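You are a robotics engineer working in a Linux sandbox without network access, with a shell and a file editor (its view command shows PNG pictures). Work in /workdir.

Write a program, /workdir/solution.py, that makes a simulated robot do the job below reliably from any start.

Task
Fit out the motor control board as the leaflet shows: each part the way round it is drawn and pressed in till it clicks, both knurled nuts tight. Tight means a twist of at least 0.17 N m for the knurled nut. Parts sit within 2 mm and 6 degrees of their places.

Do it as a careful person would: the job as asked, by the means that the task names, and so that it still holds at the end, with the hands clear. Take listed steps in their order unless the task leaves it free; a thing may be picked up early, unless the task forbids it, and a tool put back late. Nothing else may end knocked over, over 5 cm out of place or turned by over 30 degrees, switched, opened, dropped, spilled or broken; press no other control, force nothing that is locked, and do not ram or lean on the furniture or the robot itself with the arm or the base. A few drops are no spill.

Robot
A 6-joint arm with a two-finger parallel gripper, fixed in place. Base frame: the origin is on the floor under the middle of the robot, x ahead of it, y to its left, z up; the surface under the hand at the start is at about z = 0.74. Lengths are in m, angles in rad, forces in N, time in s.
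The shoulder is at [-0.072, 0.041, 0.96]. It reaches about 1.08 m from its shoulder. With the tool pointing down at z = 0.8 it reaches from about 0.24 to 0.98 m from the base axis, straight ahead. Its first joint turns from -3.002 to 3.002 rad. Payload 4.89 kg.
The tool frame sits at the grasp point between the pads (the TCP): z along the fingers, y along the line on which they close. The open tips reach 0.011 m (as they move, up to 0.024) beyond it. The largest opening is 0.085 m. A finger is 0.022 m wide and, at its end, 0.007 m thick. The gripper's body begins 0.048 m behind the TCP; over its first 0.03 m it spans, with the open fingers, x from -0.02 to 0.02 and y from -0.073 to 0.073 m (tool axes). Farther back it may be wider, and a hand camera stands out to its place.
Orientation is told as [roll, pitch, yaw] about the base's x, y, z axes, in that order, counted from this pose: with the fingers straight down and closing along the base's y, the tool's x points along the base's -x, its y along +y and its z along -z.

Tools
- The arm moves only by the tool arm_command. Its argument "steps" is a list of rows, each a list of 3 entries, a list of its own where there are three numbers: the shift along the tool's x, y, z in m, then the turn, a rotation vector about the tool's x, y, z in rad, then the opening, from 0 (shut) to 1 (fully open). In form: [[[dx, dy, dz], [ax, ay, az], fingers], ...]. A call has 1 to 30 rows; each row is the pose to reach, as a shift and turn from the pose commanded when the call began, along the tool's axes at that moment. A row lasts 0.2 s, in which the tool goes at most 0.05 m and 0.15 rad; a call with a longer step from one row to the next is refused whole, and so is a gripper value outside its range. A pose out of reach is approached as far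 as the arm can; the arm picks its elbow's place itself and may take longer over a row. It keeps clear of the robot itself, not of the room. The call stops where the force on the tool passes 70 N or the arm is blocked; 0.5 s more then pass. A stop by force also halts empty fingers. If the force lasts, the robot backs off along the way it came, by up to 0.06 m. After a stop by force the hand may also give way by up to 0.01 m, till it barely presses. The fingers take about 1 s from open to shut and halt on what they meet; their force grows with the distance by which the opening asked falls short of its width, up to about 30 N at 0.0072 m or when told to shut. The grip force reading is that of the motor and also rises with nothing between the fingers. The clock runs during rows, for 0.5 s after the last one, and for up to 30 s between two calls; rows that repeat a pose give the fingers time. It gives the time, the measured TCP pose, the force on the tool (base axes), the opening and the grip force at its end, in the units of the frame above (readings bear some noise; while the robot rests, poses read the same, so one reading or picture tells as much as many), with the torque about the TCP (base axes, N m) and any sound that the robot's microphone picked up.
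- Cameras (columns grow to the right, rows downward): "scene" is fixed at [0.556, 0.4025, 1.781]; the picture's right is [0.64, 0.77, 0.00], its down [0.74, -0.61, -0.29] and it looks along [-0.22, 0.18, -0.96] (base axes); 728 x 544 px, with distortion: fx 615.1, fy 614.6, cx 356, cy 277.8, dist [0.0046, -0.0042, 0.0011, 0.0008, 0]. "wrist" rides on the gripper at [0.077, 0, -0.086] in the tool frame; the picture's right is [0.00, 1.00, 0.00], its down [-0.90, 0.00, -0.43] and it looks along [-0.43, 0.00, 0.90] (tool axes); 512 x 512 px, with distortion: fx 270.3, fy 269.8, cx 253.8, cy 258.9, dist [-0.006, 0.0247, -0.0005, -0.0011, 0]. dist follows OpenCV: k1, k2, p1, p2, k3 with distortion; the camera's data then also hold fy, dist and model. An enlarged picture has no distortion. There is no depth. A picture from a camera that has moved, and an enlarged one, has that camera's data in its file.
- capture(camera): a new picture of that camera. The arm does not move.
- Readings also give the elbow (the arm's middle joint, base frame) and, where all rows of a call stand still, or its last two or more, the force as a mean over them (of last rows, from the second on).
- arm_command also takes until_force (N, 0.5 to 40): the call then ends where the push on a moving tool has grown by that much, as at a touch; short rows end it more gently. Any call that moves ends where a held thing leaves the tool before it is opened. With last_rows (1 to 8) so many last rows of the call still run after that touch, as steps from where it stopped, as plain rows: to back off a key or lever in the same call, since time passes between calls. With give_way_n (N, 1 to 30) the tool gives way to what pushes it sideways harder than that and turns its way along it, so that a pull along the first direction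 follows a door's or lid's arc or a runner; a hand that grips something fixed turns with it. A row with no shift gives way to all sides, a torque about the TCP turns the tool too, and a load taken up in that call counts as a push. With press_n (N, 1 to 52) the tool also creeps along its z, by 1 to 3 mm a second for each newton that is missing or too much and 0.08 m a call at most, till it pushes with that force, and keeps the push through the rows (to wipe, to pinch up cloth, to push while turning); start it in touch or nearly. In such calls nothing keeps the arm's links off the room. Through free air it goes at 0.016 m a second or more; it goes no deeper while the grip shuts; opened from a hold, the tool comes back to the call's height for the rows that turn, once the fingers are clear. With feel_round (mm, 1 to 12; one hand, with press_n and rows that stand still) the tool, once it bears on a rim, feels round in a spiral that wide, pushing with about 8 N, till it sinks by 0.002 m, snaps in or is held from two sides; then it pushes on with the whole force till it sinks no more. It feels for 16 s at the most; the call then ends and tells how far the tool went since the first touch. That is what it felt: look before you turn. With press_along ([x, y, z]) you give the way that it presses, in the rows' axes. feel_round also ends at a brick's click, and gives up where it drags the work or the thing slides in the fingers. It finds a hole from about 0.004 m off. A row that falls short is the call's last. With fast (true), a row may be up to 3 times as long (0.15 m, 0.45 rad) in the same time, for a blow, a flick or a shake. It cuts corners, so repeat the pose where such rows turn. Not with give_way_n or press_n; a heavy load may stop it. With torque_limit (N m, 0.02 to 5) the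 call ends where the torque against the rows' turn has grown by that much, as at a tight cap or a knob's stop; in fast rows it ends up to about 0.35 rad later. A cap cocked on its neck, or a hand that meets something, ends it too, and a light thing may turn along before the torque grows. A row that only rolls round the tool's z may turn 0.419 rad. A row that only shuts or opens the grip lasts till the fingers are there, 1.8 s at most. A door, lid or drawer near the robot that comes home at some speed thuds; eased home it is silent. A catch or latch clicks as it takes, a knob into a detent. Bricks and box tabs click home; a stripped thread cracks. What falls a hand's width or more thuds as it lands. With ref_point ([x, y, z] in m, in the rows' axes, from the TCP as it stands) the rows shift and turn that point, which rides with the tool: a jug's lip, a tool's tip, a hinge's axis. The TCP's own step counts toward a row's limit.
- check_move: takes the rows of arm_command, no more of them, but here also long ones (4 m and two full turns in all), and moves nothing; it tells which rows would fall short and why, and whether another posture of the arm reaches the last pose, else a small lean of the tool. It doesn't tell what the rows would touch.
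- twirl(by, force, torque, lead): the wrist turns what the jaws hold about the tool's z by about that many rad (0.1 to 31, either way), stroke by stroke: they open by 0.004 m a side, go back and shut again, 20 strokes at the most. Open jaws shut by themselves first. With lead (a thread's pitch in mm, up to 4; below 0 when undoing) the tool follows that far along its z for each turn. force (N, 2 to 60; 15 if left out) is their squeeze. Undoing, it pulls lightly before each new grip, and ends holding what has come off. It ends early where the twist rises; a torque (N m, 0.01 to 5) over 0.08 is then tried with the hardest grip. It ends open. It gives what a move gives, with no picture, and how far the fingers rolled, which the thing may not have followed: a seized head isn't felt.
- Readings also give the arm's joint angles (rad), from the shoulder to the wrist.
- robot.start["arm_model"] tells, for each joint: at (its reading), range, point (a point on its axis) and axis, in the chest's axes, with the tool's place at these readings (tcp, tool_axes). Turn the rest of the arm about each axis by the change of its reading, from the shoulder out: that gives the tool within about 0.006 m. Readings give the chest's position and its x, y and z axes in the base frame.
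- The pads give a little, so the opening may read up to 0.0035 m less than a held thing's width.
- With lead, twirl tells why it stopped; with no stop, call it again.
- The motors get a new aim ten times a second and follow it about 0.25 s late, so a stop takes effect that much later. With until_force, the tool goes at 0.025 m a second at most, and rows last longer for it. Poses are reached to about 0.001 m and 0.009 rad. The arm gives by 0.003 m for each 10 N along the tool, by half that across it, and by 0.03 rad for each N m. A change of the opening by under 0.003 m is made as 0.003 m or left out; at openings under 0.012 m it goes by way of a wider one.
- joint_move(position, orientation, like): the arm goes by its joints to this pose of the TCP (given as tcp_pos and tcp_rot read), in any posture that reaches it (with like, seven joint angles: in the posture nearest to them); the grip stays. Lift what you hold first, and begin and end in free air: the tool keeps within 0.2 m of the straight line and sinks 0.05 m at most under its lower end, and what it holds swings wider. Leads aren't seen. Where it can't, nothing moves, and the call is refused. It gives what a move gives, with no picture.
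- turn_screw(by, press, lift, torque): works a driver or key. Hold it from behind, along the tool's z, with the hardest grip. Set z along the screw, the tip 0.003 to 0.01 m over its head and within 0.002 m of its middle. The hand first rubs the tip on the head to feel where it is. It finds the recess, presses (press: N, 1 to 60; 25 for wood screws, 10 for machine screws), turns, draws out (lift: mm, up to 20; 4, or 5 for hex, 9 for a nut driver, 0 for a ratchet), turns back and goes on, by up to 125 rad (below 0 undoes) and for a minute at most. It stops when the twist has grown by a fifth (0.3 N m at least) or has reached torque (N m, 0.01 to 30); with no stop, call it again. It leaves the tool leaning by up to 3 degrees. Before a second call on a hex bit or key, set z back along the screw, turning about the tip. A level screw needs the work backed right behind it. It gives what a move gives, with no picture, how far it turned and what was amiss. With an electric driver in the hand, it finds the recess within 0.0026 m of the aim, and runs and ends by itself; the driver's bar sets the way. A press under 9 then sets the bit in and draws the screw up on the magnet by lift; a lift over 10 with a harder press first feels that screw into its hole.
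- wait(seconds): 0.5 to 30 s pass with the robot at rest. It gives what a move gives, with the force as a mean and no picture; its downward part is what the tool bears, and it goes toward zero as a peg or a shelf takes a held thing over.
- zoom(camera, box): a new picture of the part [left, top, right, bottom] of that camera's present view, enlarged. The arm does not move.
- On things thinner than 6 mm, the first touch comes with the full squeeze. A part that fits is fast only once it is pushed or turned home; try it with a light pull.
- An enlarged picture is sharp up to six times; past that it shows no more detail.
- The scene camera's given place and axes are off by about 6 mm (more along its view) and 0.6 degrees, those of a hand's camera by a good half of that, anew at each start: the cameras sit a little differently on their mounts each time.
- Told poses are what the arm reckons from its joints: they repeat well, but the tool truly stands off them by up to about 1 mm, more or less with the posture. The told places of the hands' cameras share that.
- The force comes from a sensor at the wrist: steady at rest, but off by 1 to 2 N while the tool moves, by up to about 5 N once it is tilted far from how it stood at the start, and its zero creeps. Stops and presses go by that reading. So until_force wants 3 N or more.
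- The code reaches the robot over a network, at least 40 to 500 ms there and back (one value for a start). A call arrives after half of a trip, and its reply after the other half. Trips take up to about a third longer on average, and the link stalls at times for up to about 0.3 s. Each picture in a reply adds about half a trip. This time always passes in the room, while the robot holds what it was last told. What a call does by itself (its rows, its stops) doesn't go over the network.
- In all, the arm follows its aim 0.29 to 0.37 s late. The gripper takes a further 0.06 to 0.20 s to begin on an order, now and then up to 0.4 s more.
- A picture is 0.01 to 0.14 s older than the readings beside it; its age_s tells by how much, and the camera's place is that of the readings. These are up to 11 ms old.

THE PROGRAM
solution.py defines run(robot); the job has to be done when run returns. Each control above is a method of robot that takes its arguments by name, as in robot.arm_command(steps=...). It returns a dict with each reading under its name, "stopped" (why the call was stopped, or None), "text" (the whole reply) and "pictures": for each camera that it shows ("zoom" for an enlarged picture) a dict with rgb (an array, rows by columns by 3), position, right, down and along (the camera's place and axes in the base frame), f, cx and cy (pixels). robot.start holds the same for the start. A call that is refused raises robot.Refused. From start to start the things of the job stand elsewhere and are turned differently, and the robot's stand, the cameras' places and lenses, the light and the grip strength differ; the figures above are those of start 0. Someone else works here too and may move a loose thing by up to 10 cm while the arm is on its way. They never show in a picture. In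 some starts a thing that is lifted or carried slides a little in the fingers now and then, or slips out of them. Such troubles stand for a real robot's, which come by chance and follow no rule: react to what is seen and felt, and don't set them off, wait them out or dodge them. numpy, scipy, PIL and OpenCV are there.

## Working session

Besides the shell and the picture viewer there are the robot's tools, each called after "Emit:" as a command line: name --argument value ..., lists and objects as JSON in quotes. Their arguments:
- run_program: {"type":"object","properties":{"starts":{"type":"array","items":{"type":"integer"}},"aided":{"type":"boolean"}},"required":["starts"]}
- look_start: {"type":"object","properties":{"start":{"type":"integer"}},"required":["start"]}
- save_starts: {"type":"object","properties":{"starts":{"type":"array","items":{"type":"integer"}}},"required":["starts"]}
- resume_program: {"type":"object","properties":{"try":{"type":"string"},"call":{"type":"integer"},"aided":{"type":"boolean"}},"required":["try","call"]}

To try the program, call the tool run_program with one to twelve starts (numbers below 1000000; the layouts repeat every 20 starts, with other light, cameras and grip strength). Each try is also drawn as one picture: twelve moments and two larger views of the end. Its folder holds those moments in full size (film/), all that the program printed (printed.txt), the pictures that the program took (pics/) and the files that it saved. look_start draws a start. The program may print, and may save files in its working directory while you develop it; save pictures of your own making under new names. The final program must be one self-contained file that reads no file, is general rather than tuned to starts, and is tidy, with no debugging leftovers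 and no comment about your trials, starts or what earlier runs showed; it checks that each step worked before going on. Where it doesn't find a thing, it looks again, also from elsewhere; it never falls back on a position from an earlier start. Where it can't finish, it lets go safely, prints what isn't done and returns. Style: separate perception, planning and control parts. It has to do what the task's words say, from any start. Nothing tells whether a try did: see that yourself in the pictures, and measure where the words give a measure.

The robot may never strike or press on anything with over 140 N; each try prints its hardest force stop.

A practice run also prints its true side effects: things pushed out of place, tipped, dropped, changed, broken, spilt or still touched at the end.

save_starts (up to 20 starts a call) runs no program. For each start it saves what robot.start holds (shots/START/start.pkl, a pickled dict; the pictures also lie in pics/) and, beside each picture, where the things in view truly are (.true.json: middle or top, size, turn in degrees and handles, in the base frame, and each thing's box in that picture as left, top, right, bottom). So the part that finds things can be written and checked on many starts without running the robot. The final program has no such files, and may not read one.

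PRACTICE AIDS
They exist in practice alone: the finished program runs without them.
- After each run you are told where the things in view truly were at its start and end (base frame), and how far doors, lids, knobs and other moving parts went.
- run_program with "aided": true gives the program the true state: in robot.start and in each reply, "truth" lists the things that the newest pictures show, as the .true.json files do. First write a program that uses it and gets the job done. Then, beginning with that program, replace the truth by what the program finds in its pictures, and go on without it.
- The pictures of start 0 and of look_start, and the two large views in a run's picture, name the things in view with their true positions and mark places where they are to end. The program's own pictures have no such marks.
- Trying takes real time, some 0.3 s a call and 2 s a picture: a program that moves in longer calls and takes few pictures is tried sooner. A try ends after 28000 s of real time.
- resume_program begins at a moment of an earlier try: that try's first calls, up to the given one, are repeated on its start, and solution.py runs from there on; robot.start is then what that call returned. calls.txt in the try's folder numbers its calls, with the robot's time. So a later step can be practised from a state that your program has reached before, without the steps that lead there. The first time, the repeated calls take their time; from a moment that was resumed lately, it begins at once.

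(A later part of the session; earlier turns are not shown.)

```bash
cd /workdir/dev; cat p1_shapes.py p3_colour.py p3_fit.py
```

```text
# ======================================================================================
# Shape models. Every shape is a list of flat four-cornered faces with a material each.
# ======================================================================================

(WOOD, MAT, WHITE, BLACK, GREEN, ORANGE, PURPLE, BLUE, NAVY, RED, YELLOW, GOLD, METAL,
 PCB, CLOTH, PAD, SKY, CARD, SILVER, MIRROR) = range(20)


@dataclass
class Solid:
    faces: list
    bounds: np.ndarray = None


def prism(outline, z0, z1, material, bevel=0.0, taper=0.0):
    """A convex outline (anticlockwise) drawn out from z0 to z1; taper draws its foot in."""
    outline = np.asarray(outline, float)
    n = len(outline)
    top = np.c_[outline, np.full(n, z1)]
    foot = np.c_[outline - taper * np.sign(outline - outline.mean(0)), np.full(n, z0)]
    quads = [(foot[i], foot[(i + 1) % n], top[(i + 1) % n], top[i]) for i in range(n)]
    for i in range(n // 2 - 1):
        strip = [i, i + 1, n - 2 - i, n - 1 - i]
        quads += [top[strip], foot[strip[::-1]]]
    return Solid([(np.array(q), material, bevel) for q in quads], np.array([[*outline.min(0), z0], top.max(0)]))


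def rectangle(x, y, lx, ly):
    return np.array([x, y]) + np.array([[-1, -1], [1, -1], [1, 1], [-1, 1]]) * [lx / 2, ly / 2]


def rounded(x, y, lx, ly, radius, steps=3):
    turns = [np.linspace(k + 2, k + 3, steps + 1) * np.pi / 2 for k in range(4)]
    centres = rectangle(x, y, lx - 2 * radius, ly - 2 * radius)
    return np.vstack([c + radius * np.c_[np.cos(a), np.sin(a)] for c, a in zip(centres, turns)])


def circle(x, y, diameter, n=16):
    a = np.arange(n) * 2 * np.pi / n
    return np.c_[x + diameter / 2 * np.cos(a), y + diameter / 2 * np.sin(a)]


def block(x, y, lx, ly, z0, z1, material, bevel=0.0, taper=0.0):
    return prism(rectangle(x, y, lx, ly), z0, z1, material, bevel, taper)


def decal(outline, z, material):
    """A flat patch of colour on a face that looks up."""
    faces = prism(outline, z, z + 0.06, material).faces
    return Solid(faces[len(outline)::2])


def tube(outer, inner, z0, z1, material, chamfer=None, lining=None):
    """A wall between two outlines with as many corners; chamfer is (the mouth's outline, depth)."""
    mouth, depth = chamfer or (inner, 0.0)
    rings = [(outer, z0), (outer, z1), (mouth, z1), (inner, z1 - depth), (inner, z0), (outer, z0)]
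    rings = [np.c_[o, np.full(len(o), z)] for o, z in rings]
    faces = []
    for k, (a, b) in enumerate(zip(rings, rings[1:])):
        if k != 2 or chamfer:
            kind = lining if k == 3 and lining is not None else material
            faces += [(np.array([a[i - 1], a[i], b[i], b[i - 1]]), kind, 0.0) for i in range(len(a))]
    return Solid(faces, np.array([rings[0].min(0), rings[1].max(0)]))


def socket(x, y, lx, ly, z0, z1, material, wall=1.8, rim=0.8):
    slot = rectangle(x, y, lx - 2 * wall, ly - 2 * wall)
    mouth = rectangle(x, y, lx - 2 * rim, ly - 2 * rim)
    return tube(rectangle(x, y, lx, ly), slot, z0, z1, material, (mouth, 1.5))


class Shape:
    """The faces of some solids as arrays, in metres."""

    def __init__(self, solids, scale=1.0):
        faces = [face for solid in solids for face in solid.faces]
        self.quads = np.array([face[0] for face in faces]) * MM * scale
        self.material = np.array([face[1] for face in faces])
        self.bevel = np.array([face[2] for face in faces]) * MM
        q = self.quads
        self.normal = unit(np.cross(q[:, 2] - q[:, 0], q[:, 3] - q[:, 1]))
        self.boxes = np.reshape([s.bounds for s in solids if s.bounds is not None], (-1, 2, 3)) * MM
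        self.corners = np.unique(q.reshape(-1, 3), axis=0)
        self.low, self.high = self.corners.min(0), self.corners.max(0)
        self.middle = (self.low + self.high) / 2
        self.radius = np.linalg.norm(self.corners - self.middle, axis=1).max()
        self.area = np.mean((self.high - self.low) * np.roll(self.high - self.low, 1))


# ======================================================================================
# Perception: colours, cameras, and fitting the models to pictures.
# ======================================================================================

# How each material looks from shade to glare, once the picture is balanced on the table's wood.
PALETTE = {
    WOOD: ((95, 85, 68), (136, 121, 96), (161, 143, 114), (184, 165, 133)),
    MAT: ((62, 74, 67), (89, 105, 96), (108, 126, 116), (126, 146, 133)),
    WHITE: ((58, 60, 57), (92, 93, 88), (149, 150, 144), (175, 176, 170), (208, 209, 203)),
    BLACK: ((10, 17, 14), (16, 16, 16), (25, 25, 26), (38, 34, 29), (40, 41, 42), (60, 61, 62)),
    GREEN: ((7, 39, 15), (21, 58, 31), (42, 97, 56), (50, 120, 66), (67, 145, 86), (80, 145, 95)),
    ORANGE: ((96, 55, 27), (152, 83, 30), (160, 108, 72), (180, 107, 58), (198, 110, 48)),
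    PURPLE: ((48, 33, 55), (59, 31, 73), (93, 46, 117), (99, 66, 117), (109, 62, 132)),
    BLUE: ((7, 21, 46), (33, 53, 76), (20, 50, 95), (35, 80, 141), (52, 112, 185), (71, 139, 212)),
    NAVY: ((19, 37, 76), (22, 33, 57), (30, 50, 100), (42, 65, 119), (63, 76, 114)),
    RED: ((83, 35, 31), (100, 18, 16), (146, 24, 22), (163, 49, 49), (179, 86, 83)),
    YELLOW: ((99, 86, 27), (162, 137, 11), (189, 174, 91), (193, 165, 43), (200, 185, 57)),
    GOLD: ((30, 32, 14), (55, 50, 18), (80, 56, 22), (110, 88, 35), (147, 120, 55), (210, 185, 110)),
    METAL: ((40, 40, 37), (72, 78, 73), (105, 92, 80), (111, 114, 114), (150, 151, 150), (190, 192, 190),
            (240, 240, 238)),
    PCB: ((8, 42, 24), (14, 65, 39), (38, 93, 63), (48, 89, 65), (68, 100, 79), (100, 122, 105), (173, 184, 169)),
    CLOTH: ((16, 45, 45), (22, 70, 72), (40, 94, 95), (54, 102, 104)),
    PAD: ((28, 28, 27), (62, 62, 57), (86, 88, 88)),
    SKY: ((32, 73, 142), (36, 48, 79), (55, 97, 175), (87, 115, 179), (140, 155, 190)),
    CARD: ((91, 93, 90), (130, 132, 128), (168, 170, 165)),
    SILVER: ((125, 127, 130), (150, 156, 164), (175, 173, 172), (205, 205, 203), (245, 245, 243)),
    MIRROR: ((60, 72, 65), (85, 100, 92), (110, 122, 116), (92, 84, 72), (130, 120, 104), (150, 150, 150)),
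}
CHROMA_BINS, LIGHT_BINS = 65, 14


def colour_cell(rgb):
    """The number of a colour's cell in a grid of red to green, blue to green and brightness."""
    r, g, b = np.moveaxis(np.log(np.maximum(rgb, 0) + 12), -1, 0)
    i, j = (np.clip(np.arcsinh(4 * (c - g)) * 12 + 32.5, 0, CHROMA_BINS - 1).astype(np.int32) for c in (r, b))
    return (i * CHROMA_BINS + j) * LIGHT_BINS + np.clip(((r + g + b) / 3 - 2.5) * 4.4, 0, LIGHT_BINS - 1).astype(np.int32)


def colour_table():
    """For each cell and material, how likely the material is to show that colour."""
    chroma = np.sinh((np.arange(CHROMA_BINS) - 32) / 12) / 4
    light = (np.arange(LIGHT_BINS) + 0.5) / 4.4 + 2.5
    red, blue, light = (a.ravel() for a in np.meshgrid(chroma, chroma, light, indexing="ij"))
    table = np.zeros((len(red), len(PALETTE)), np.float32)
    for material, colours in PALETTE.items():
        for r, g, b in np.log(np.array(colours) + 12.0):
            level, saturation = (r + g + b) / 3, np.hypot(r - g, b - g)
            width = 0.015 + 1.5 / np.exp(level) + (0 if material in (WOOD, MAT) else 0.01 + 0.1 * saturation)
            far = ((red - r + g) ** 2 + (blue - b + g) ** 2) / width ** 2 + ((light - level) / 0.25) ** 2
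            table[:, material] += (1 + far / 6) ** -4.5 / width ** 2 / len(colours)
    return table + 0.003


LIKELIHOOD = colour_table()
ANY_COLOUR = LIKELIHOOD[:, :SILVER].mean(1)
SHARE = LIKELIHOOD / (LIKELIHOOD + ANY_COLOUR[:, None])


def material_share(colours, material):
    """From 0 to 1: how well the colours go with the material."""
    return SHARE[colour_cell(colours), material]


def balance(pictures):
    """Channel gains that give the table's wood, the commonest colour in the pictures, its usual look."""
    colours = np.concatenate([cv2.blur(rgb, (3, 3))[::3, ::3].reshape(-1, 3) for rgb in pictures]).astype(float)
    colours = colours[(colours.min(1) > 35) & (colours.max(1) < 250)]
    chroma = np.log(colours[:, ::2] / colours[:, 1:2])
    counts, reds, blues = np.histogram2d(*chroma.T, bins=40, range=((0.0, 0.32), (-0.45, -0.1)))
    i, j = np.unravel_index(ndimage.gaussian_filter(counts, 1.5).argmax(), counts.shape)
    wood = np.median(colours[np.hypot(*(chroma - [reds[i], blues[j]]).T) < 0.04], 0)
    return (np.array([164, 146, 116]) / wood).astype(np.float32)

class View:
    """A picture without distortion and the pose of the camera that took it.

    hand and known list (shape, pose) of the robot's hand and of the things that are expected in it.
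    """

    def __init__(self, rgb, camera, f, cx, cy, hand=(), known=()):
        self.rgb, self.camera = rgb, camera
        self.f, self.centre = f, np.array([cx, cy], float)
        self.eye = camera[:3, 3]
        self.size = np.array(rgb.shape[1::-1])
        self.hand, self.known = list(hand), list(known)
        self._crops = {}

    def amid(self, known):
        return View(self.rgb, self.camera, self.f, *self.centre, self.hand, known)

    def to_camera(self, points):
        return (np.asarray(points) - self.eye) @ self.camera[:3, :3]

    def project(self, points):
        c = self.to_camera(points)
        return c[..., :2] / np.maximum(c[..., 2:], 1e-3) * self.f + self.centre

    def ray(self, pixels):
        xy = (np.asarray(pixels, float) - self.centre) / self.f
        return unit(np.concatenate([xy, np.ones_like(xy[..., :1])], -1) @ self.camera[:3, :3].T)

    def on_plane(self, pixels, z):
        ray = self.ray(pixels)
        return self.eye + ray * (z - self.eye[2]) / ray[..., 2:]

    def shows(self, points, margin=0):
        uv = self.project(points)
        return np.all((uv >= margin) & (uv <= self.size - 1 - margin), -1) & (self.to_camera(points)[..., 2] > 0.02)

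    def sample(self, uv):
        uv = np.asarray(uv, np.float32)
        return cv2.remap(self.rgb, uv[..., 0], uv[..., 1], cv2.INTER_LINEAR, borderMode=cv2.BORDER_REPLICATE)

    def around(self, point, radius, pixel):
        """The part round a point, with pixels no finer than the given length there."""
        for (centre, size, fineness), crop in self._crops.items():
            if fineness == pixel and np.linalg.norm(point - centre) + radius <= size:
                return crop
        radius += 3 * MM
        scale = self.f / max(self.to_camera(point)[2], 0.02)
        middle = self.project(point)
        reach = radius * scale * np.sqrt(1 + np.minimum(((middle - self.centre) / self.f) ** 2, 2))
        low = np.clip(np.floor(middle - reach), 0, self.size - 8).astype(int)
        high = np.clip(np.ceil(middle + reach), low + 8, self.size).astype(int)
        rgb = self.rgb[low[1]:high[1], low[0]:high[0]]
        k = min(1.0, max(1 / (pixel * scale), 4 / min(rgb.shape[:2])))
        if k < 1:
            rgb = cv2.resize(rgb, None, fx=k, fy=k, interpolation=cv2.INTER_AREA)
        crop = View(rgb, self.camera, self.f * k, *((self.centre - low + 0.5) * k - 0.5), self.hand, self.known)
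        self._crops[tuple(point), radius, pixel] = crop
        return crop

    @cached_property
    def backdrop(self):
        """The inverse depth and the material that are expected at each pixel; the hand counts as -1."""
        depth = np.zeros(self.rgb.shape[:2], np.float32)
        material = np.full(depth.shape, WOOD)
        for n, (shape, T) in enumerate(self.known + self.hand):
            ids = render(shape, T, self, depth)
            material[ids >= 0] = shape.material[ids[ids >= 0]] if n < len(self.known) else -1
        return np.where(material < 0, depth, depth / (1 + 2 * MM * depth)), material

    @cached_property
    def cells(self):
        return colour_cell(self.rgb)

    @cached_property
    def background(self):
        """How likely each pixel's colour is if nothing but the backdrop is there."""
        depth, material = self.backdrop
        likely = 0.25 * ANY_COLOUR[self.cells]
        blur = np.clip(0.7 * MM * self.f * np.median(depth), 1.0, 4.0)
        for m in np.unique(material):
            near = cv2.GaussianBlur((material == m).astype(np.float32), (0, 0), blur)
            likely += 0.75 * np.minimum(3 * near, 1) * LIKELIHOOD[self.cells, m if m >= 0 else BLACK]
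        return likely

    def evidence(self, material, where=...):
        """The log odds for a material against the backdrop, at all pixels or at some."""
        return np.log(0.1 + 0.9 * LIKELIHOOD[self.cells[where], material] / self.background[where]).clip(None, 3)


def render(shape, T, view, depth=None):
    """The number of the face seen at each pixel, or -1; the inverse depths are brought up to date."""
    if depth is None:
        depth = view.backdrop[0].copy()
    ids = np.full(depth.shape, -1, np.int16)
    C = inv(view.camera) @ T
    quads = apply(C, shape.quads)
    normal = shape.normal @ C[:3, :3].T
    offset = np.sum(normal * quads[:, 0], 1)
    uv = quads[..., :2] / np.maximum(quads[..., 2:], 1e-3) * view.f + view.centre
    low = np.maximum(np.ceil(uv.min(1) - 0.5), 0).astype(int)
    high = np.minimum(np.floor(uv.max(1) + 1.5), view.size).astype(int)
    drawn = np.flatnonzero((offset < -1e-5) & np.all(high > low, 1) & (quads[..., 2].min(1) > 0.005))
    plane = (normal[drawn] / offset[drawn, None]).astype(np.float32)
    outlines = np.round((uv[drawn] - low[drawn, None]) * 16).astype(np.int32)
    xs = ((np.arange(view.size[0]) - view.centre[0]) / view.f).astype(np.float32)
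    ys = ((np.arange(view.size[1]) - view.centre[1]) / view.f).astype(np.float32)[:, None]
    nearest = (1 / quads[drawn, :, 2].min(1)).astype(np.float32)
    for i, (x0, y0), (x1, y1), (a, b, c), outline, limit in zip(
            drawn, low[drawn].tolist(), high[drawn].tolist(), plane, outlines, nearest):
        w = np.minimum(a * xs[x0:x1] + (b * ys[y0:y1] + c), limit)
        inside = cv2.fillConvexPoly(np.zeros(w.shape, np.uint8), outline, 1, 8, 4).view(bool)
        patch = depth[y0:y1, x0:x1]
        inside &= w > patch
        np.copyto(patch, w, where=inside)
        ids[y0:y1, x0:x1][inside] = i
    return ids


LINE = np.arange(-7.0, 7.5)


class Edges:
    """Points on a posed shape's visible edges, and how edge-like the picture is across each."""

    def __init__(self, shape, T, view, spacing=3.0):
        self.view = view
        self.ids = render(shape, T, view)
        self._place_points(shape, T, spacing)
        if len(self.points):
            self._read_lines()

    def _place_points(self, shape, T, spacing):
        view = self.view
        faces = np.flatnonzero(np.bincount(self.ids.ravel() + 1)[1:])
        quads = apply(T, shape.quads[faces])
        start, step = quads.reshape(-1, 3), (np.roll(quads, -1, 1) - quads).reshape(-1, 3)
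        length = np.linalg.norm(view.project(start + step) - view.project(start), axis=1)
        count = np.where(length > 1.5, np.clip(np.round(length / spacing), 1, 60), 0).astype(int)
        edge = np.repeat(np.arange(len(count)), count)
        share = (np.arange(len(edge)) - np.repeat(np.cumsum(count) - count, count) + 0.5) / count[edge]
        face, along = faces[edge // 4], unit(step[edge])
        points = start[edge] + share[:, None] * step[edge]
        uv = view.project(points)
        across = unit(view.project(points + 1e-4 * along) - uv)[:, ::-1] * [-1, 1]
        own, other = (self._at(self.ids, uv + side * 1.3 * across) for side in (-1, 1))
        alike = (other >= 0) & (shape.material[other] == shape.material[face])
        alike &= np.sum(shape.normal[other] * shape.normal[face], 1) > 0.85
        keep = (own == face) & (other != face) & ~alike & view.shows(points, 3)
        keep &= (other >= 0) | (self._at(view.backdrop[0], uv + 2.5 * across) * view.to_camera(points)[:, 2] < 1.002)

        normal = shape.normal[face] @ T[:3, :3].T
        corner = normal + np.cross(along, normal)
        sight = unit(points - view.eye)
        crease = np.sum((corner - normal) * sight, 1) < -0.1
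        outward = np.where(crease[:, None], corner / np.sqrt(2), unit(np.cross(sight, along)))
        points = points + shape.bevel[face, None] * (outward - corner)

        self.points, self.across = points[keep], across[keep]
        self.inner = shape.material[face[keep]]
        self.outer = np.where(other >= 0, shape.material[other], -1)[keep]
        self.weight = (length[edge] / count[edge] / spacing).clip(0, 1)[keep] * np.where(crease & (other >= 0), 0.5, 1)[keep]

    def _at(self, image, uv):
        x, y = np.clip(np.round(uv), 0, self.view.size - 1).astype(int).T
        return image[y, x]

    def _read_lines(self):
        self.uv = self.view.project(self.points)
        steps = np.arange(LINE[0] - 2, LINE[-1] + 2.5)
        colours = self.view.sample(self.uv[:, None] + steps[:, None] * self.across[:, None])
        change = np.linalg.norm(colours[:, 3:-1] - colours[:, 1:-3], axis=2)
        change /= colours.mean((1, 2))[:, None] + 40
        fit = 0.15 + material_share(colours[:, :-4], self.inner[:, None])
        beyond = material_share(colours[:, 4:], np.where(self.outer < 0, self.inner, self.outer)[:, None])
        fit *= 0.3 + np.where(self.outer[:, None] < 0, 1 - 0.7 * beyond, beyond)
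        peak = ndimage.maximum_filter1d(change, 5, axis=1)
        self.strength = fit * (change / (peak + 1e-6)) ** 3 * peak ** 2 / (peak ** 2 + 0.14 ** 2)

    def pull(self, moved, width):
        """Where each point's edge seems to lie across its line, and how far that can be trusted."""
        w = self.strength * np.exp(-0.5 * ((LINE - moved[:, None]) / width) ** 2)
        total = w.sum(1)
        return w @ LINE / (total + 1e-9) - moved, self.weight * total / (total + 0.25)

    def slopes(self, pivot):
        """Change of each point's place across its line with a shift and a turn about the pivot."""
        c = self.view.to_camera(self.points)
        toward = np.c_[self.across, -np.sum(self.across * c[:, :2], 1) / c[:, 2]] * (self.view.f / c[:, 2:])
        toward = toward @ self.view.camera[:3, :3].T
        return np.c_[toward, np.cross(self.points - pivot, toward)]

    def support(self):
        """The share of the edges that the picture bears out."""
        if not len(self.points):
            return 0.0
        near = self.strength[:, np.abs(LINE) <= 1].max(1)
        return float(np.sum(self.weight * np.minimum(near / 0.4, 1)) / self.weight.sum())


@dataclass
class Fit:
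    T: np.ndarray
    slips: np.ndarray
    information: np.ndarray = None
    score: float = 0.0
    edges: float = 0.0
    colour: float = 0.0
    shown: float = 0.0


def refine(shape, T, views, pixels, prior=None, slack=0.3 * MM, slips=None):
    """Pulls a shape's edges onto those of the views, from coarse pixels to fine ones.

    prior is a pose and the 6 x 6 information on shifts and turns from it. Each view may
    slip a little (slack), since the arm's told poses are not exact.
    """
    T = T.copy()
    n = 6 + 3 * len(views)
    slips = np.zeros((len(views), 3)) if slips is None else slips.copy()
    damping = np.r_[[1 / (8 * MM) ** 2] * 3, [1 / 0.4 ** 2] * 3, np.zeros(n - 6)]
    H = np.eye(n)
    for pixel in pixels:
        pivot = apply(T, shape.middle)
        lines = []
        for k, view in enumerate(views):
            edges = Edges(shape, shifted(T, slips[k]), view.around(pivot, shape.radius + 9 * pixel, pixel))
            if len(edges.points) > 4:
                J = np.zeros((len(edges.points), n))
                J[:, :6] = edges.slopes(pivot)
                J[:, 6 + 3 * k:9 + 3 * k] = J[:, :3]
                lines.append((edges, J))
        base, pull = np.zeros((n, n)), np.zeros(n)
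        base[6:, 6:] = np.eye(n - 6) / slack ** 2
        pull[6:] = -slips.ravel() / slack ** 2
        if prior is not None:
            base[:6, :6] = prior[1]
            pull[:6] = prior[1] @ np.r_[apply(prior[0], shape.middle) - pivot, rotvec(prior[0][:3, :3] @ T[:3, :3].T)]
        x = np.zeros(n)
        for width in (3.0, 3.0, 2.0, 2.0, 1.3, 1.3):
            H, g = base + np.diag(damping), pull - base @ x
            for edges, J in lines:
                offset, weight = edges.pull(J @ x, width)
                weight = weight * 60 / (60 + weight.sum()) * 2
                H += (J * weight[:, None]).T @ J
                g += J.T @ (weight * offset) * (1 + 0.8 / width ** 2)
            x += np.linalg.solve(H, g)
        turn = rot(x[3:6])
        T = pose(turn @ T[:3, :3], pivot + x[:3] + turn @ (T[:3, 3] - pivot))
        slips += x[6:].reshape(-1, 3)
    return Fit(T, slips, np.linalg.inv(np.linalg.inv(H)[:6, :6]))


def appraise(shape, fit, views, pixel):
    """Fills in how well the views bear out a fit: by its edges, by its colours, and both as a score."""
    rows = []
    for view, slip in zip(views, fit.slips):
        middle = apply(fit.T, shape.middle)
        crop = view.around(middle, shape.radius + 9 * pixel, pixel)
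        edges = Edges(shape, shifted(fit.T, slip), crop)
        drawn = edges.ids >= 0
        area = (crop.to_camera(middle)[2] / crop.f) ** 2 / shape.area
        odds = crop.evidence(shape.material[edges.ids[drawn]], drawn).sum()
        rows.append((drawn.sum() * area, odds * area, edges.support() * drawn.sum() * area))
    shown, odds, support = np.mean(rows, 0)
    fit.shown, fit.colour, fit.edges = shown, odds / (shown + 1e-3), support / (shown + 1e-3)
    fit.score = odds + 4 * fit.edges
    return fit
```

```bash
cd /workdir/dev; cat p4_cal.py p4_search.py p4_held.py p4_map.py
```

```text
def stiffness(shift, turn, frame=np.eye(4)):
    """Information of a pose that is known to these standard deviations along and about a frame's axes."""
    axes = np.kron(np.eye(2), frame[:3, :3])
    return axes / np.r_[np.broadcast_to(shift, 3), np.broadcast_to(turn, 3)] ** 2 @ axes.T


def calibrate(mount, board, board_views, pad_views, gap):
    """The hand camera's true mount and the board's true pose.

    The views carry the told camera poses. The board, seen from several sides, shows how the camera is
    turned; the finger pads show where it sits.
    """
    seen = []
    for view in board_views:
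        fit = refine(BOARD.shape, board, [view], np.array([3, 2, 1.5, 1, 0.6, 0.5, 0.3, 0.2]) * MM, slack=1e-6)
        seen.append((view.camera @ inv(mount), inv(view.camera) @ fit.T))
    pads, middle = pads_shape(gap), finger_tip(gap) * EZ - 18 * MM * EZ

    def unpack(x):
        return mount @ pose(rot(x[3:6]), x[:3]), pose(rot(x[9:]) @ board[:3, :3], board[:3, 3] + x[6:9])

    def misfit(x):
        camera, placed = unpack(x)
        terms = [x[:3] / (5 * MM), x[3:6] / 0.008, placed[2, :2] / 0.001]
        for tool, relative in seen:
            error = inv(placed) @ tool @ camera @ relative
            terms += [error[:3, 3] / (0.5 * MM), rotvec(error[:3, :3]) / 0.002]
        if anchor is not None:
            terms.append((apply(camera, anchor) - middle) / (0.1 * MM))
        return np.concatenate(terms)

    x, anchor = np.zeros(12), None
    for _ in range(3):
        x = least_squares(misfit, x, x_scale=1e-3, loss="soft_l1", f_scale=2).x
        camera, placed = unpack(x)
        views = [View(v.rgb, camera, v.f, *v.centre) for v in pad_views]
        fit = refine(pads, np.eye(4), views, np.array([1, 0.6, 0.4, 0.25, 0.15, 0.12]) * MM,
                     (np.eye(4), stiffness(10 * MM, 0.001)), slack=1e-6)
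        anchor = apply(inv(camera) @ fit.T, middle)
    return camera, placed


class Templates:
    """A shape drawn small from all sides, as one layer for each of its materials."""
    SIZE, SIDES, SPINS = 28, 260, 30

    def __init__(self, shape):
        self.shape, self.materials = shape, np.unique(shape.material)
        self.pixel = 2 * shape.radius / self.SIZE
        k = np.arange(self.SIDES) + 0.5
        z, around = 1 - 2 * k / self.SIDES, k * np.pi * (3 - np.sqrt(5))
        self.sights = np.c_[np.sqrt(1 - z * z) * np.cos(around), np.sqrt(1 - z * z) * np.sin(around), z]
        self.turns = np.array([turn_onto(sight, EZ) for sight in self.sights])
        self.spins = np.array([rot(EZ * a) for a in np.arange(self.SPINS) * 2 * np.pi / self.SPINS])
        n, distance, layers = 4 * self.SIZE, 0.2, []
        view = View(np.zeros((n, n, 3)), np.eye(4), 4 * distance / self.pixel, n / 2 - 0.5, n / 2 - 0.5)
        for R in self.turns:
            ids = render(shape, pose(R, distance * EZ - R @ shape.middle), view)
            fine = (ids >= 0)[..., None] & (shape.material[ids][..., None] == self.materials)
            layers.append(fine.reshape(self.SIZE, 4, self.SIZE, 4, -1).mean((1, 3)).transpose(2, 0, 1).ravel())
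        u, strength, self.basis = np.linalg.svd(np.array(layers, np.float32), full_matrices=False)
        self.basis, self.mix = self.basis[:90].T.copy(), (u * strength)[:, :90].T.copy()

    def match(self, view, point, reach):
        """For each spin and side the best score near the point and its shift; also the axes of the sight."""
        crop = view.around(point, 1.2 * self.shape.radius + reach, self.pixel / 3)
        hidden = crop.backdrop[0] * (crop.to_camera(point)[2] - self.shape.radius) > 1
        layers = [cv2.blur(crop.evidence(m) * ~hidden, (3, 3)) for m in self.materials]
        axes = turn_onto(view.camera[:3, 2], unit(point - view.eye)) @ view.camera[:3, :3]
        margin = int(np.ceil(reach / self.pixel))
        grid, shifts = (np.stack([*np.meshgrid(g, g), np.zeros((len(g), len(g)))], -1) * self.pixel for g in (
            np.arange(self.SIZE + 2 * margin) - margin - self.SIZE / 2 + 0.5, np.arange(-margin, margin + 1)))
        near = np.linalg.norm(shifts, axis=2) <= reach + self.pixel / 2
        scores, offsets = [], []
        for R in axes @ self.spins:
            uv = crop.project(point + grid @ R.T).astype(np.float32)
            patch = np.stack([cv2.remap(layer, uv[..., 0], uv[..., 1], cv2.INTER_LINEAR) for layer in layers], -1)
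            windows = np.lib.stride_tricks.sliding_window_view(patch, (self.SIZE, self.SIZE), (0, 1))[near]
            table = windows.reshape(len(windows), -1) @ self.basis @ self.mix
            scores.append(table.max(0))
            offsets.append(shifts[near][table.argmax(0)] @ R.T)
        return np.array(scores), np.array(offsets), axes

    def candidates(self, views, point, reach, count):
        """The best score near a point, and the poses there that go best with all the views."""
        matches = [self.match(view, point, reach) for view in views]
        turns = (matches[0][2] @ self.spins[:, None] @ self.turns).reshape(-1, 3, 3)
        total, normal, pull = 0, 0.02 * np.eye(3), 0
        picked = []
        for scores, offsets, axes in matches:
            local = axes.T @ turns
            side = np.argmax(local[:, 2] @ self.sights.T, 1)
            rest = local @ self.turns[side].transpose(0, 2, 1)
            spin = np.round(np.arctan2(rest[:, 1, 0], rest[:, 0, 0]) * self.SPINS / 2 / np.pi).astype(int) % self.SPINS
            total, pull = total + scores[spin, side], pull + offsets[spin, side]
            normal = normal + np.eye(3) - np.outer(axes[:, 2], axes[:, 2])
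            picked.append((offsets[spin, side], axes[:, :2]))
        shift = pull @ np.linalg.inv(normal)
        misfit = sum(np.linalg.norm((offset - shift) @ across, axis=1) for offset, across in picked) / len(views)
        total = total - np.abs(total) * 0.04 * np.maximum(misfit / self.pixel - 1, 0)
        best, poses = total.max() * self.pixel ** 2, []
        for _ in range(count):
            k = total.argmax()
            poses.append(pose(turns[k], point + shift[k] - turns[k] @ self.shape.middle))
            total[np.sum(turns * turns[k], (1, 2)) > 1 + 2 * np.cos(32 * DEG)] = -np.inf
        return best, poses


@cache
def templates(kind):
    return Templates(kind.shape)


def grain(kind):
    """The size of the finest pixel at which a kind of part is looked at."""
    return max(0.15 * MM, kind.shape.radius / 200)


def polish(kind, T, views, steps, prior=None, slips=None):
    pixels = np.array(steps) * grain(kind)
    return appraise(kind.shape, refine(kind.shape, T, views, pixels, prior, 0.5 * MM, slips), views, pixels[-1])


def lookalikes(kind, T):
    """The poses that put the part's body in the same place another way round."""
    return [T @ pose(R, kind.core - R @ kind.core) for R in kind.disguises]


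def best_pose(kind, poses, views, floor):
    """The best fit that these rough poses of a part lead to, none of it under the floor."""
    def best(fits, count):
        kept = []
        for fit in sorted(fits, key=lambda fit: sunk(fit) / (3 * MM) - fit.score):
            if not any(angle_between(fit.T @ twin, other.T) < 8 * DEG for other in kept for twin in kind.twins):
                kept.append(fit)
        return kept[:count]

    def sunk(fit):
        return max(floor - 1.5 * MM - apply(fit.T, kind.shape.corners)[:, 2].min(), 0)

    fits = [polish(kind, T, views, (5, 3.5, 2.5)) for T in poses]
    fits = [polish(kind, fit.T, views, (2.5, 2.5), slips=fit.slips) for fit in best(fits, 4)]
    fits += [polish(kind, T, views, (3.5, 2.5)) for T in lookalikes(kind, best(fits, 1)[0].T)]
    return best([polish(kind, fit.T, views, (2, 1.4, 1), slips=fit.slips) for fit in best(fits, 3)], 1)[0]


def convincing(fit):
    return fit.edges > 0.6 and fit.colour > 0.6 and fit.shown > 0.15


def strange_area(view, point, radius=20 * MM):
    """How much of what a view shows round a point is not the backdrop."""
    crop = view.around(point, radius, 0.5 * MM)
    return np.sum(ANY_COLOUR[crop.cells] > crop.background) * (crop.to_camera(point)[2] / crop.f) ** 2


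def identify(kinds, views, point, floor, hunches=()):
    """Which of these kinds of part lies near the point, and its fit; None if none does. Hunches are poses to try as well."""
    rough = [(*templates(kind).candidates(views, point, min(0.9 * kind.shape.radius, 22 * MM), 12), kind) for kind in kinds]
    rough.sort(key=lambda row: -row[0])
    found = [(kind, best_pose(kind, [*poses, *hunches], views, floor)) for score, poses, kind in rough[:3]
             if score >= min(0.55 * rough[0][0], rough[0][0])]
    found = [(kind, fit) for kind, fit in found if convincing(fit)]
    return max(found, key=lambda r: r[1].colour * r[1].shown * r[0].shape.area * r[1].edges ** 2, default=None)


def levelled(T):
    """The pose of a round part, spun about its axis so that its y axis is level."""
    return T @ pose(rot(EZ * np.arctan2(T[2, 1], T[2, 0])))


def judge(kind, T, view, steps, information):
    """The fit of a part in one close view, starting from a pose that is known that well."""
    pixels = np.array(steps) * grain(kind)
    return appraise(kind.shape, refine(kind.shape, T, [view], pixels, (T, information), 1e-6), [view], pixels[-1])


def merit(fit):
    return fit.score + 4 * fit.edges


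def fit_lying(kind, T, view):
    """The fit of a part that should lie at T, and whether it looks more as if it lay another way round."""
    information = stiffness(np.array([1.5, 1.5, 0.4]) * MM, [0.008, 0.008, 0.04])
    fit = judge(kind, T, view, (4, 2.5, 1.5, 1), information)
    others = [judge(kind, other, view, (2.5, 1.5, 1), information) for other in lookalikes(kind, fit.T)[:7]]
    note('sight', fit, (fit.T - T)[:3, 3], angle_between(fit.T, T) / DEG, max([merit(o) for o in others], default=0) - merit(fit))
    return fit, any(merit(other) > merit(fit) + 0.5 for other in others)


def level_edge_support(kind, T, view):
    """How well the picture bears out those edges of a held part that a slide in the jaws would displace."""
    pixel = 1.3 * grain(kind)
    edges = Edges(kind.shape, T, view.around(apply(T, kind.shape.middle), kind.shape.radius + 9 * pixel, pixel))
    edges.weight = edges.weight * edges.across[:, 1] ** 2
    return edges.support()


def fit_in_jaws(kind, T, view, tool, gap, leeway):
    """The fit of a held part that was at T, to within the leeway.

    One picture tells little of depth and of a turn between the pads, so these are kept unless the part has clearly slid.
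    """
    middle = apply(T, kind.shape.middle)
    sight, closing = unit(middle - view.eye), tool[:3, 1]
    firmly = stiffness(leeway * np.array([1, 0.6, 0.4]), leeway * np.array([33, 13, 33]),
                       pose(np.c_[np.cross(closing, sight), closing, sight]))
    still = judge(kind, T, view, (2.2, 1.5, 1, 1), firmly)
    if np.linalg.norm(apply(still.T, kind.shape.middle) - middle) < 3 * leeway and level_edge_support(kind, still.T, view) > 0.6:
        note('  steady', still)
        return still

    def worth(fit):
        return merit(fit) - 2.5 * angle_between(fit.T, T) - 40 * np.linalg.norm(apply(fit.T, kind.shape.middle) - middle)

    pivot = apply(tool, (finger_tip(gap) - 4 * MM) * EZ)
    loosely = stiffness(np.array([1.2, 1.2, 3]) * MM, 1) + stiffness(np.array([1, 0.5 * MM, 1]), [0.03, 0.08, 0.03], tool)
    fits = []
    for sag, turn in itertools.product(np.array([-3.5, 0, 3.5, 7, 11]) * MM, np.arange(-36, 37, 12) * DEG):
        R = rot(closing * turn)
        fits.append(judge(kind, pose(R, pivot - R @ pivot - sag * EZ) @ T, view, (3.5, 2.2), loosely))
    fits = [judge(kind, fit.T, view, (2.2, 1.5, 1, 1), loosely) for fit in sorted(fits, key=worth)[-5:]]
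    slid = max(fits, key=worth)
    note('  steady', still, 'slid', slid)
    return slid if worth(slid) > worth(still) - 0.15 else still


def fit_over_seat(kind, seat, view, heights):
    """The fit of a part that stands in a seat, at about one of these heights over it; None if it is not seen there."""
    information = stiffness(np.array([0.4, 0.4, 3]) * MM, [0.03, 0.03, 0.02], seat)
    fits = [judge(kind, shifted(seat, height * EZ), view, (3, 2, 1.4, 1), information) for height in heights]
    note('  gauge', *[(fit, (inv(seat) @ fit.T)[:3, 3]) for fit in sorted(fits, key=merit)[-1:]])
    fits = [fit for fit in fits if convincing(fit) and fit.edges > 0.7 and angle_between(fit.T, seat) < 8 * DEG
            and np.all(np.abs((inv(seat) @ fit.T)[:3, 3] - max(heights) / 2 * EZ) < [2 * MM, 2 * MM, max(heights) / 2 + 2.5 * MM])]
    return max(fits, key=merit, default=None)


def fit_fixture_closely(fixture, view, height):
    """The fit in a close view of the board or a holder, which lies level at this height."""
    T = flat_pose([*fixture.T[:2, 3], height], yaw_of(fixture.T))
    prior = T, stiffness(np.array([1.5, 1.5, 0.5]) * MM, [0.002, 0.002, 0.005])
    fit = refine(fixture.kind.shape, T, [view], np.array([1, 0.6, 0.4, 0.25]) * MM, prior, 1e-6)
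    return appraise(fixture.kind.shape, fit, [view], 0.25 * MM)


@dataclass(eq=False)
class Thing:
    kind: Kind
    T: np.ndarray
    doubt: float = 0.0

    @property
    def middle(self):
        return apply(self.T, self.kind.shape.middle)

    def boxes(self):
        boxes = leaflet_boxes() if self.kind is LEAFLET else Boxes.of(self.kind.shape.boxes)
        return Boxes(boxes.centre, boxes.axes, boxes.half + self.doubt).at(self.T)


class World:
    """What has been seen so far.

    seated maps the number of a place on the board to the part's pose there; spots are free points on the table.
    """

    def __init__(self):
        self.table = TABLE_HEIGHT
        self.fixtures, self.loose, self.seated = {}, [], {}
        self.clutter, self.spots = Boxes.of([]), []

    @property
    def board(self):
        return self.fixtures[BOARD]

    def things(self):
        mounted = [Thing(PLACES[n][0], self.board.T @ T) for n, T in self.seated.items()]
        return list(self.fixtures.values()) + mounted + self.loose

    def holders(self, kind):
        return [Thing(holder, self.fixtures[mat].T @ T) for holder, mat, T in HOLDERS.get(kind, ()) if mat in self.fixtures]

    def known(self, *without):
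        return [(thing.kind.shape, thing.T) for thing in self.things() if thing not in without]

    def add(self, kind, T):
        """Adds a loose part; one that all but touches the table or a mat is taken to lie on it."""
        low = apply(T, kind.shape.corners)[:, 2].min() - self.table
        rise = min((-low, MAT_TOP * MM - low), key=abs)
        T = shifted(T, EZ * rise * (abs(rise) < 1.5 * MM))
        self.loose.append(Thing(kind, levelled(T) if kind is NUT else T))
        return self.loose[-1]

    def missing(self):
        """The kinds of which a part has yet to be found."""
        seen = [thing.kind for thing in self.things()]
        return [kind for kind in PART_KINDS if seen.count(kind) < sum(k is kind for k, _ in PLACES)]


class TableMap:
    """A grid on the table, and what some views from above show in each of its cells."""
    PITCH = 4 * MM

    def __init__(self, views, centre, reach, table):
        self.views, self.table = views, table
        steps = np.arange(-reach, reach, self.PITCH)
        self.points = np.stack([*np.meshgrid(centre[0] + steps, centre[1] + steps), np.full((len(steps),) * 2, table + 0.01)], -1)
        self.pixels = [view.project(self.points).astype(np.float32) for view in views]
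        self.weights = [(view.shows(self.points, 2) * unit(view.eye - self.points)[..., 2] ** 12).astype(np.float32)
                        for view in views]
        self.seen = np.sum(self.weights, 0) > 0
        self.expect([])

    def expect(self, known):
        self.views = [view.amid(known) for view in self.views]

    def gather(self, image_of, blur=1.5 * MM, over_leaflet=True):
        """The mean over the views of an image made from each."""
        total, weights = 0, 1e-9
        for view, uv, weight in zip(self.views, self.pixels, self.weights):
            sigma = blur * view.f / (view.eye[2] - self.table)
            material = view.backdrop[1]
            clear = material >= 0
            if not over_leaflet:
                clear &= cv2.dilate((material == CARD).astype(np.uint8), np.ones((9, 9), np.uint8)) == 0
            layers = cv2.GaussianBlur(np.dstack([image_of(view) * clear, clear]).astype(np.float32), (0, 0), sigma)
            cells = cv2.remap(layers, uv[..., 0], uv[..., 1], cv2.INTER_LINEAR)
            total, weights = total + weight * cells[..., 0], weights + weight * (cells[..., 1] + 0.01)
        return (total / weights).astype(np.float32)

    def peaks(self, image, apart, count):
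        """The cells of the highest values, none nearer to another than the given distance."""
        image, cells = image.copy(), []
        for _ in range(count):
            cells.append(np.unravel_index(image.argmax(), image.shape))
            image[self.distance(self.points[cells[-1]]) < apart] = -np.inf
        return cells

    def distance(self, point):
        return np.linalg.norm((self.points - point)[..., :2], axis=-1)

    def scan(self, kind, count, allowed=True):
        """The likeliest poses of a large thing that stands upright on the table."""
        if kind is LEAFLET:
            shape, strange = LEAFLET_FOOT, (2 * self.strange() - 1) * self.seen
            evidence = {CARD: strange, WOOD: -strange}
        else:
            shape, evidence = kind.shape, {m: self.gather(lambda view: view.evidence(m)) for m in kind.telltale}
        n = 2 * int(np.linalg.norm(shape.corners[:, :2], axis=1).max() / self.PITCH) + 3
        above = View(np.zeros((n, n, 3)), pose(np.diag([1, -1, -1]), 20 * EZ), 20 / self.PITCH, n // 2, n // 2)
        ids = render(shape, np.eye(4), above)[::-1]
        layers = [(image, ((ids >= 0) & (shape.material[ids] == m)).astype(np.float32)) for m, image in evidence.items()]
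        best, heading = np.full(self.seen.shape, -np.inf), np.zeros(self.seen.shape)
        for degrees in range(0, 360, 6):
            turn = cv2.getRotationMatrix2D((n // 2, n // 2), -degrees, 1)
            score = sum(cv2.filter2D(image, -1, cv2.warpAffine(layer, turn, (n, n)), borderType=cv2.BORDER_CONSTANT)
                        for image, layer in layers)
            heading[score > best] = degrees * DEG
            best = np.maximum(best, score)
        cells = self.peaks(np.where(allowed, best, -np.inf), 0.08, count)
        return [flat_pose([*self.points[cell][:2], self.table], heading[cell]) for cell in cells if best[cell] > 0]

    def find_fixture(self, kind, allowed=True):
        """The fit of the board, a mat or the leaflet, or None."""
        fits = []
        for rough in self.scan(kind, 2, allowed):
            outline = apply(rough, kind.shape.corners * [1, 1, 0])
            views = sorted(self.views, key=lambda view: -view.shows(outline).mean())[:4]
            views = [view for view in views if view.shows(outline).any()]
            starts = [rough] + lookalikes(kind, rough)
            if kind is LEAFLET:
                starts += [rough @ flat_pose(-ahead * EY, a * DEG) for ahead in (12 * MM, 28 * MM) for a in (-4, 0, 4)]
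            for T in starts if views else ():
                prior = T, stiffness([0.03, 0.03, 0.002], [0.002, 0.002, 0.1])
                fit = refine(kind.shape, T, views, np.array([5, 3.5, 2.5, 1.7, 1.2]) * MM, prior, 1 * MM)
                fits.append(appraise(kind.shape, fit, views, 1.2 * MM))
        fits = [fit for fit in fits if fit.colour > 0.5 and fit.edges > 0.3]
        return max(fits, key=lambda fit: fit.colour + 8 * fit.edges, default=None)

    def strange(self):
        """For each cell, from 0 to 1, how little it looks like what is expected there."""
        return self.gather(lambda view: ANY_COLOUR[view.cells] > view.background, over_leaflet=False)

    def clutter(self):
        """The cells of things too large to be parts, such as a cloth, or what lies beyond the table."""
        solid = ndimage.binary_opening(self.strange() > 0.6, np.ones((14, 14)))
        return ndimage.binary_propagation(solid, mask=ndimage.binary_dilation(solid, iterations=8) & (self.strange() > 0.6))

    def table_top(self):
        """The cells that lie on the table: those amid cells that look as expected."""
        plain = ndimage.binary_opening(self.seen & (self.strange() < 0.3), np.ones((4, 4)))
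        return ndimage.binary_fill_holes(ndimage.binary_closing(plain, np.ones((9, 9))))

    def near(self, things, margin):
        """The cells within a margin of the things' outlines."""
        cells = np.zeros(self.seen.shape, bool)
        for thing in things:
            local, shape = apply(inv(thing.T), self.points)[..., :2], thing.kind.shape
            cells |= np.linalg.norm(local - local.clip(shape.low[:2], shape.high[:2]), axis=-1) <= margin
        return cells

    def boxes(self, cells, height):
        """Boxes of this height over the given cells."""
        k, bounds = 5, []
        coarse = ndimage.maximum_filter(cells, k)[k // 2::k, k // 2::k]
        points, half = self.points[k // 2::k, k // 2::k, :2], k * self.PITCH / 2
        for row, line_points in zip(coarse, points):
            for run, in ndimage.find_objects(ndimage.label(row)[0]):
                bounds.append([[*(line_points[run][0] - half), self.table], [*(line_points[run][-1] + half), self.table + height]])
        return Boxes.of(bounds)

    def hint(self, kind, allowed):
        """The point at which a loose part of this kind most seems to lie, or None."""
        if kind is BRIDGE:
            return next((apply(T, kind.shape.middle) for T in self.scan(kind, 1, allowed)), None)
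        heat = self.gather(lambda view: np.max([view.evidence(m) for m in kind.telltale], 0).clip(1) - 1,
                           0.3 * kind.shape.radius, over_leaflet=False) * allowed
        cell, = self.peaks(heat, 0, 1)
        return self.points[cell] + 5 * MM * EZ if heat[cell] > 0.08 else None
```

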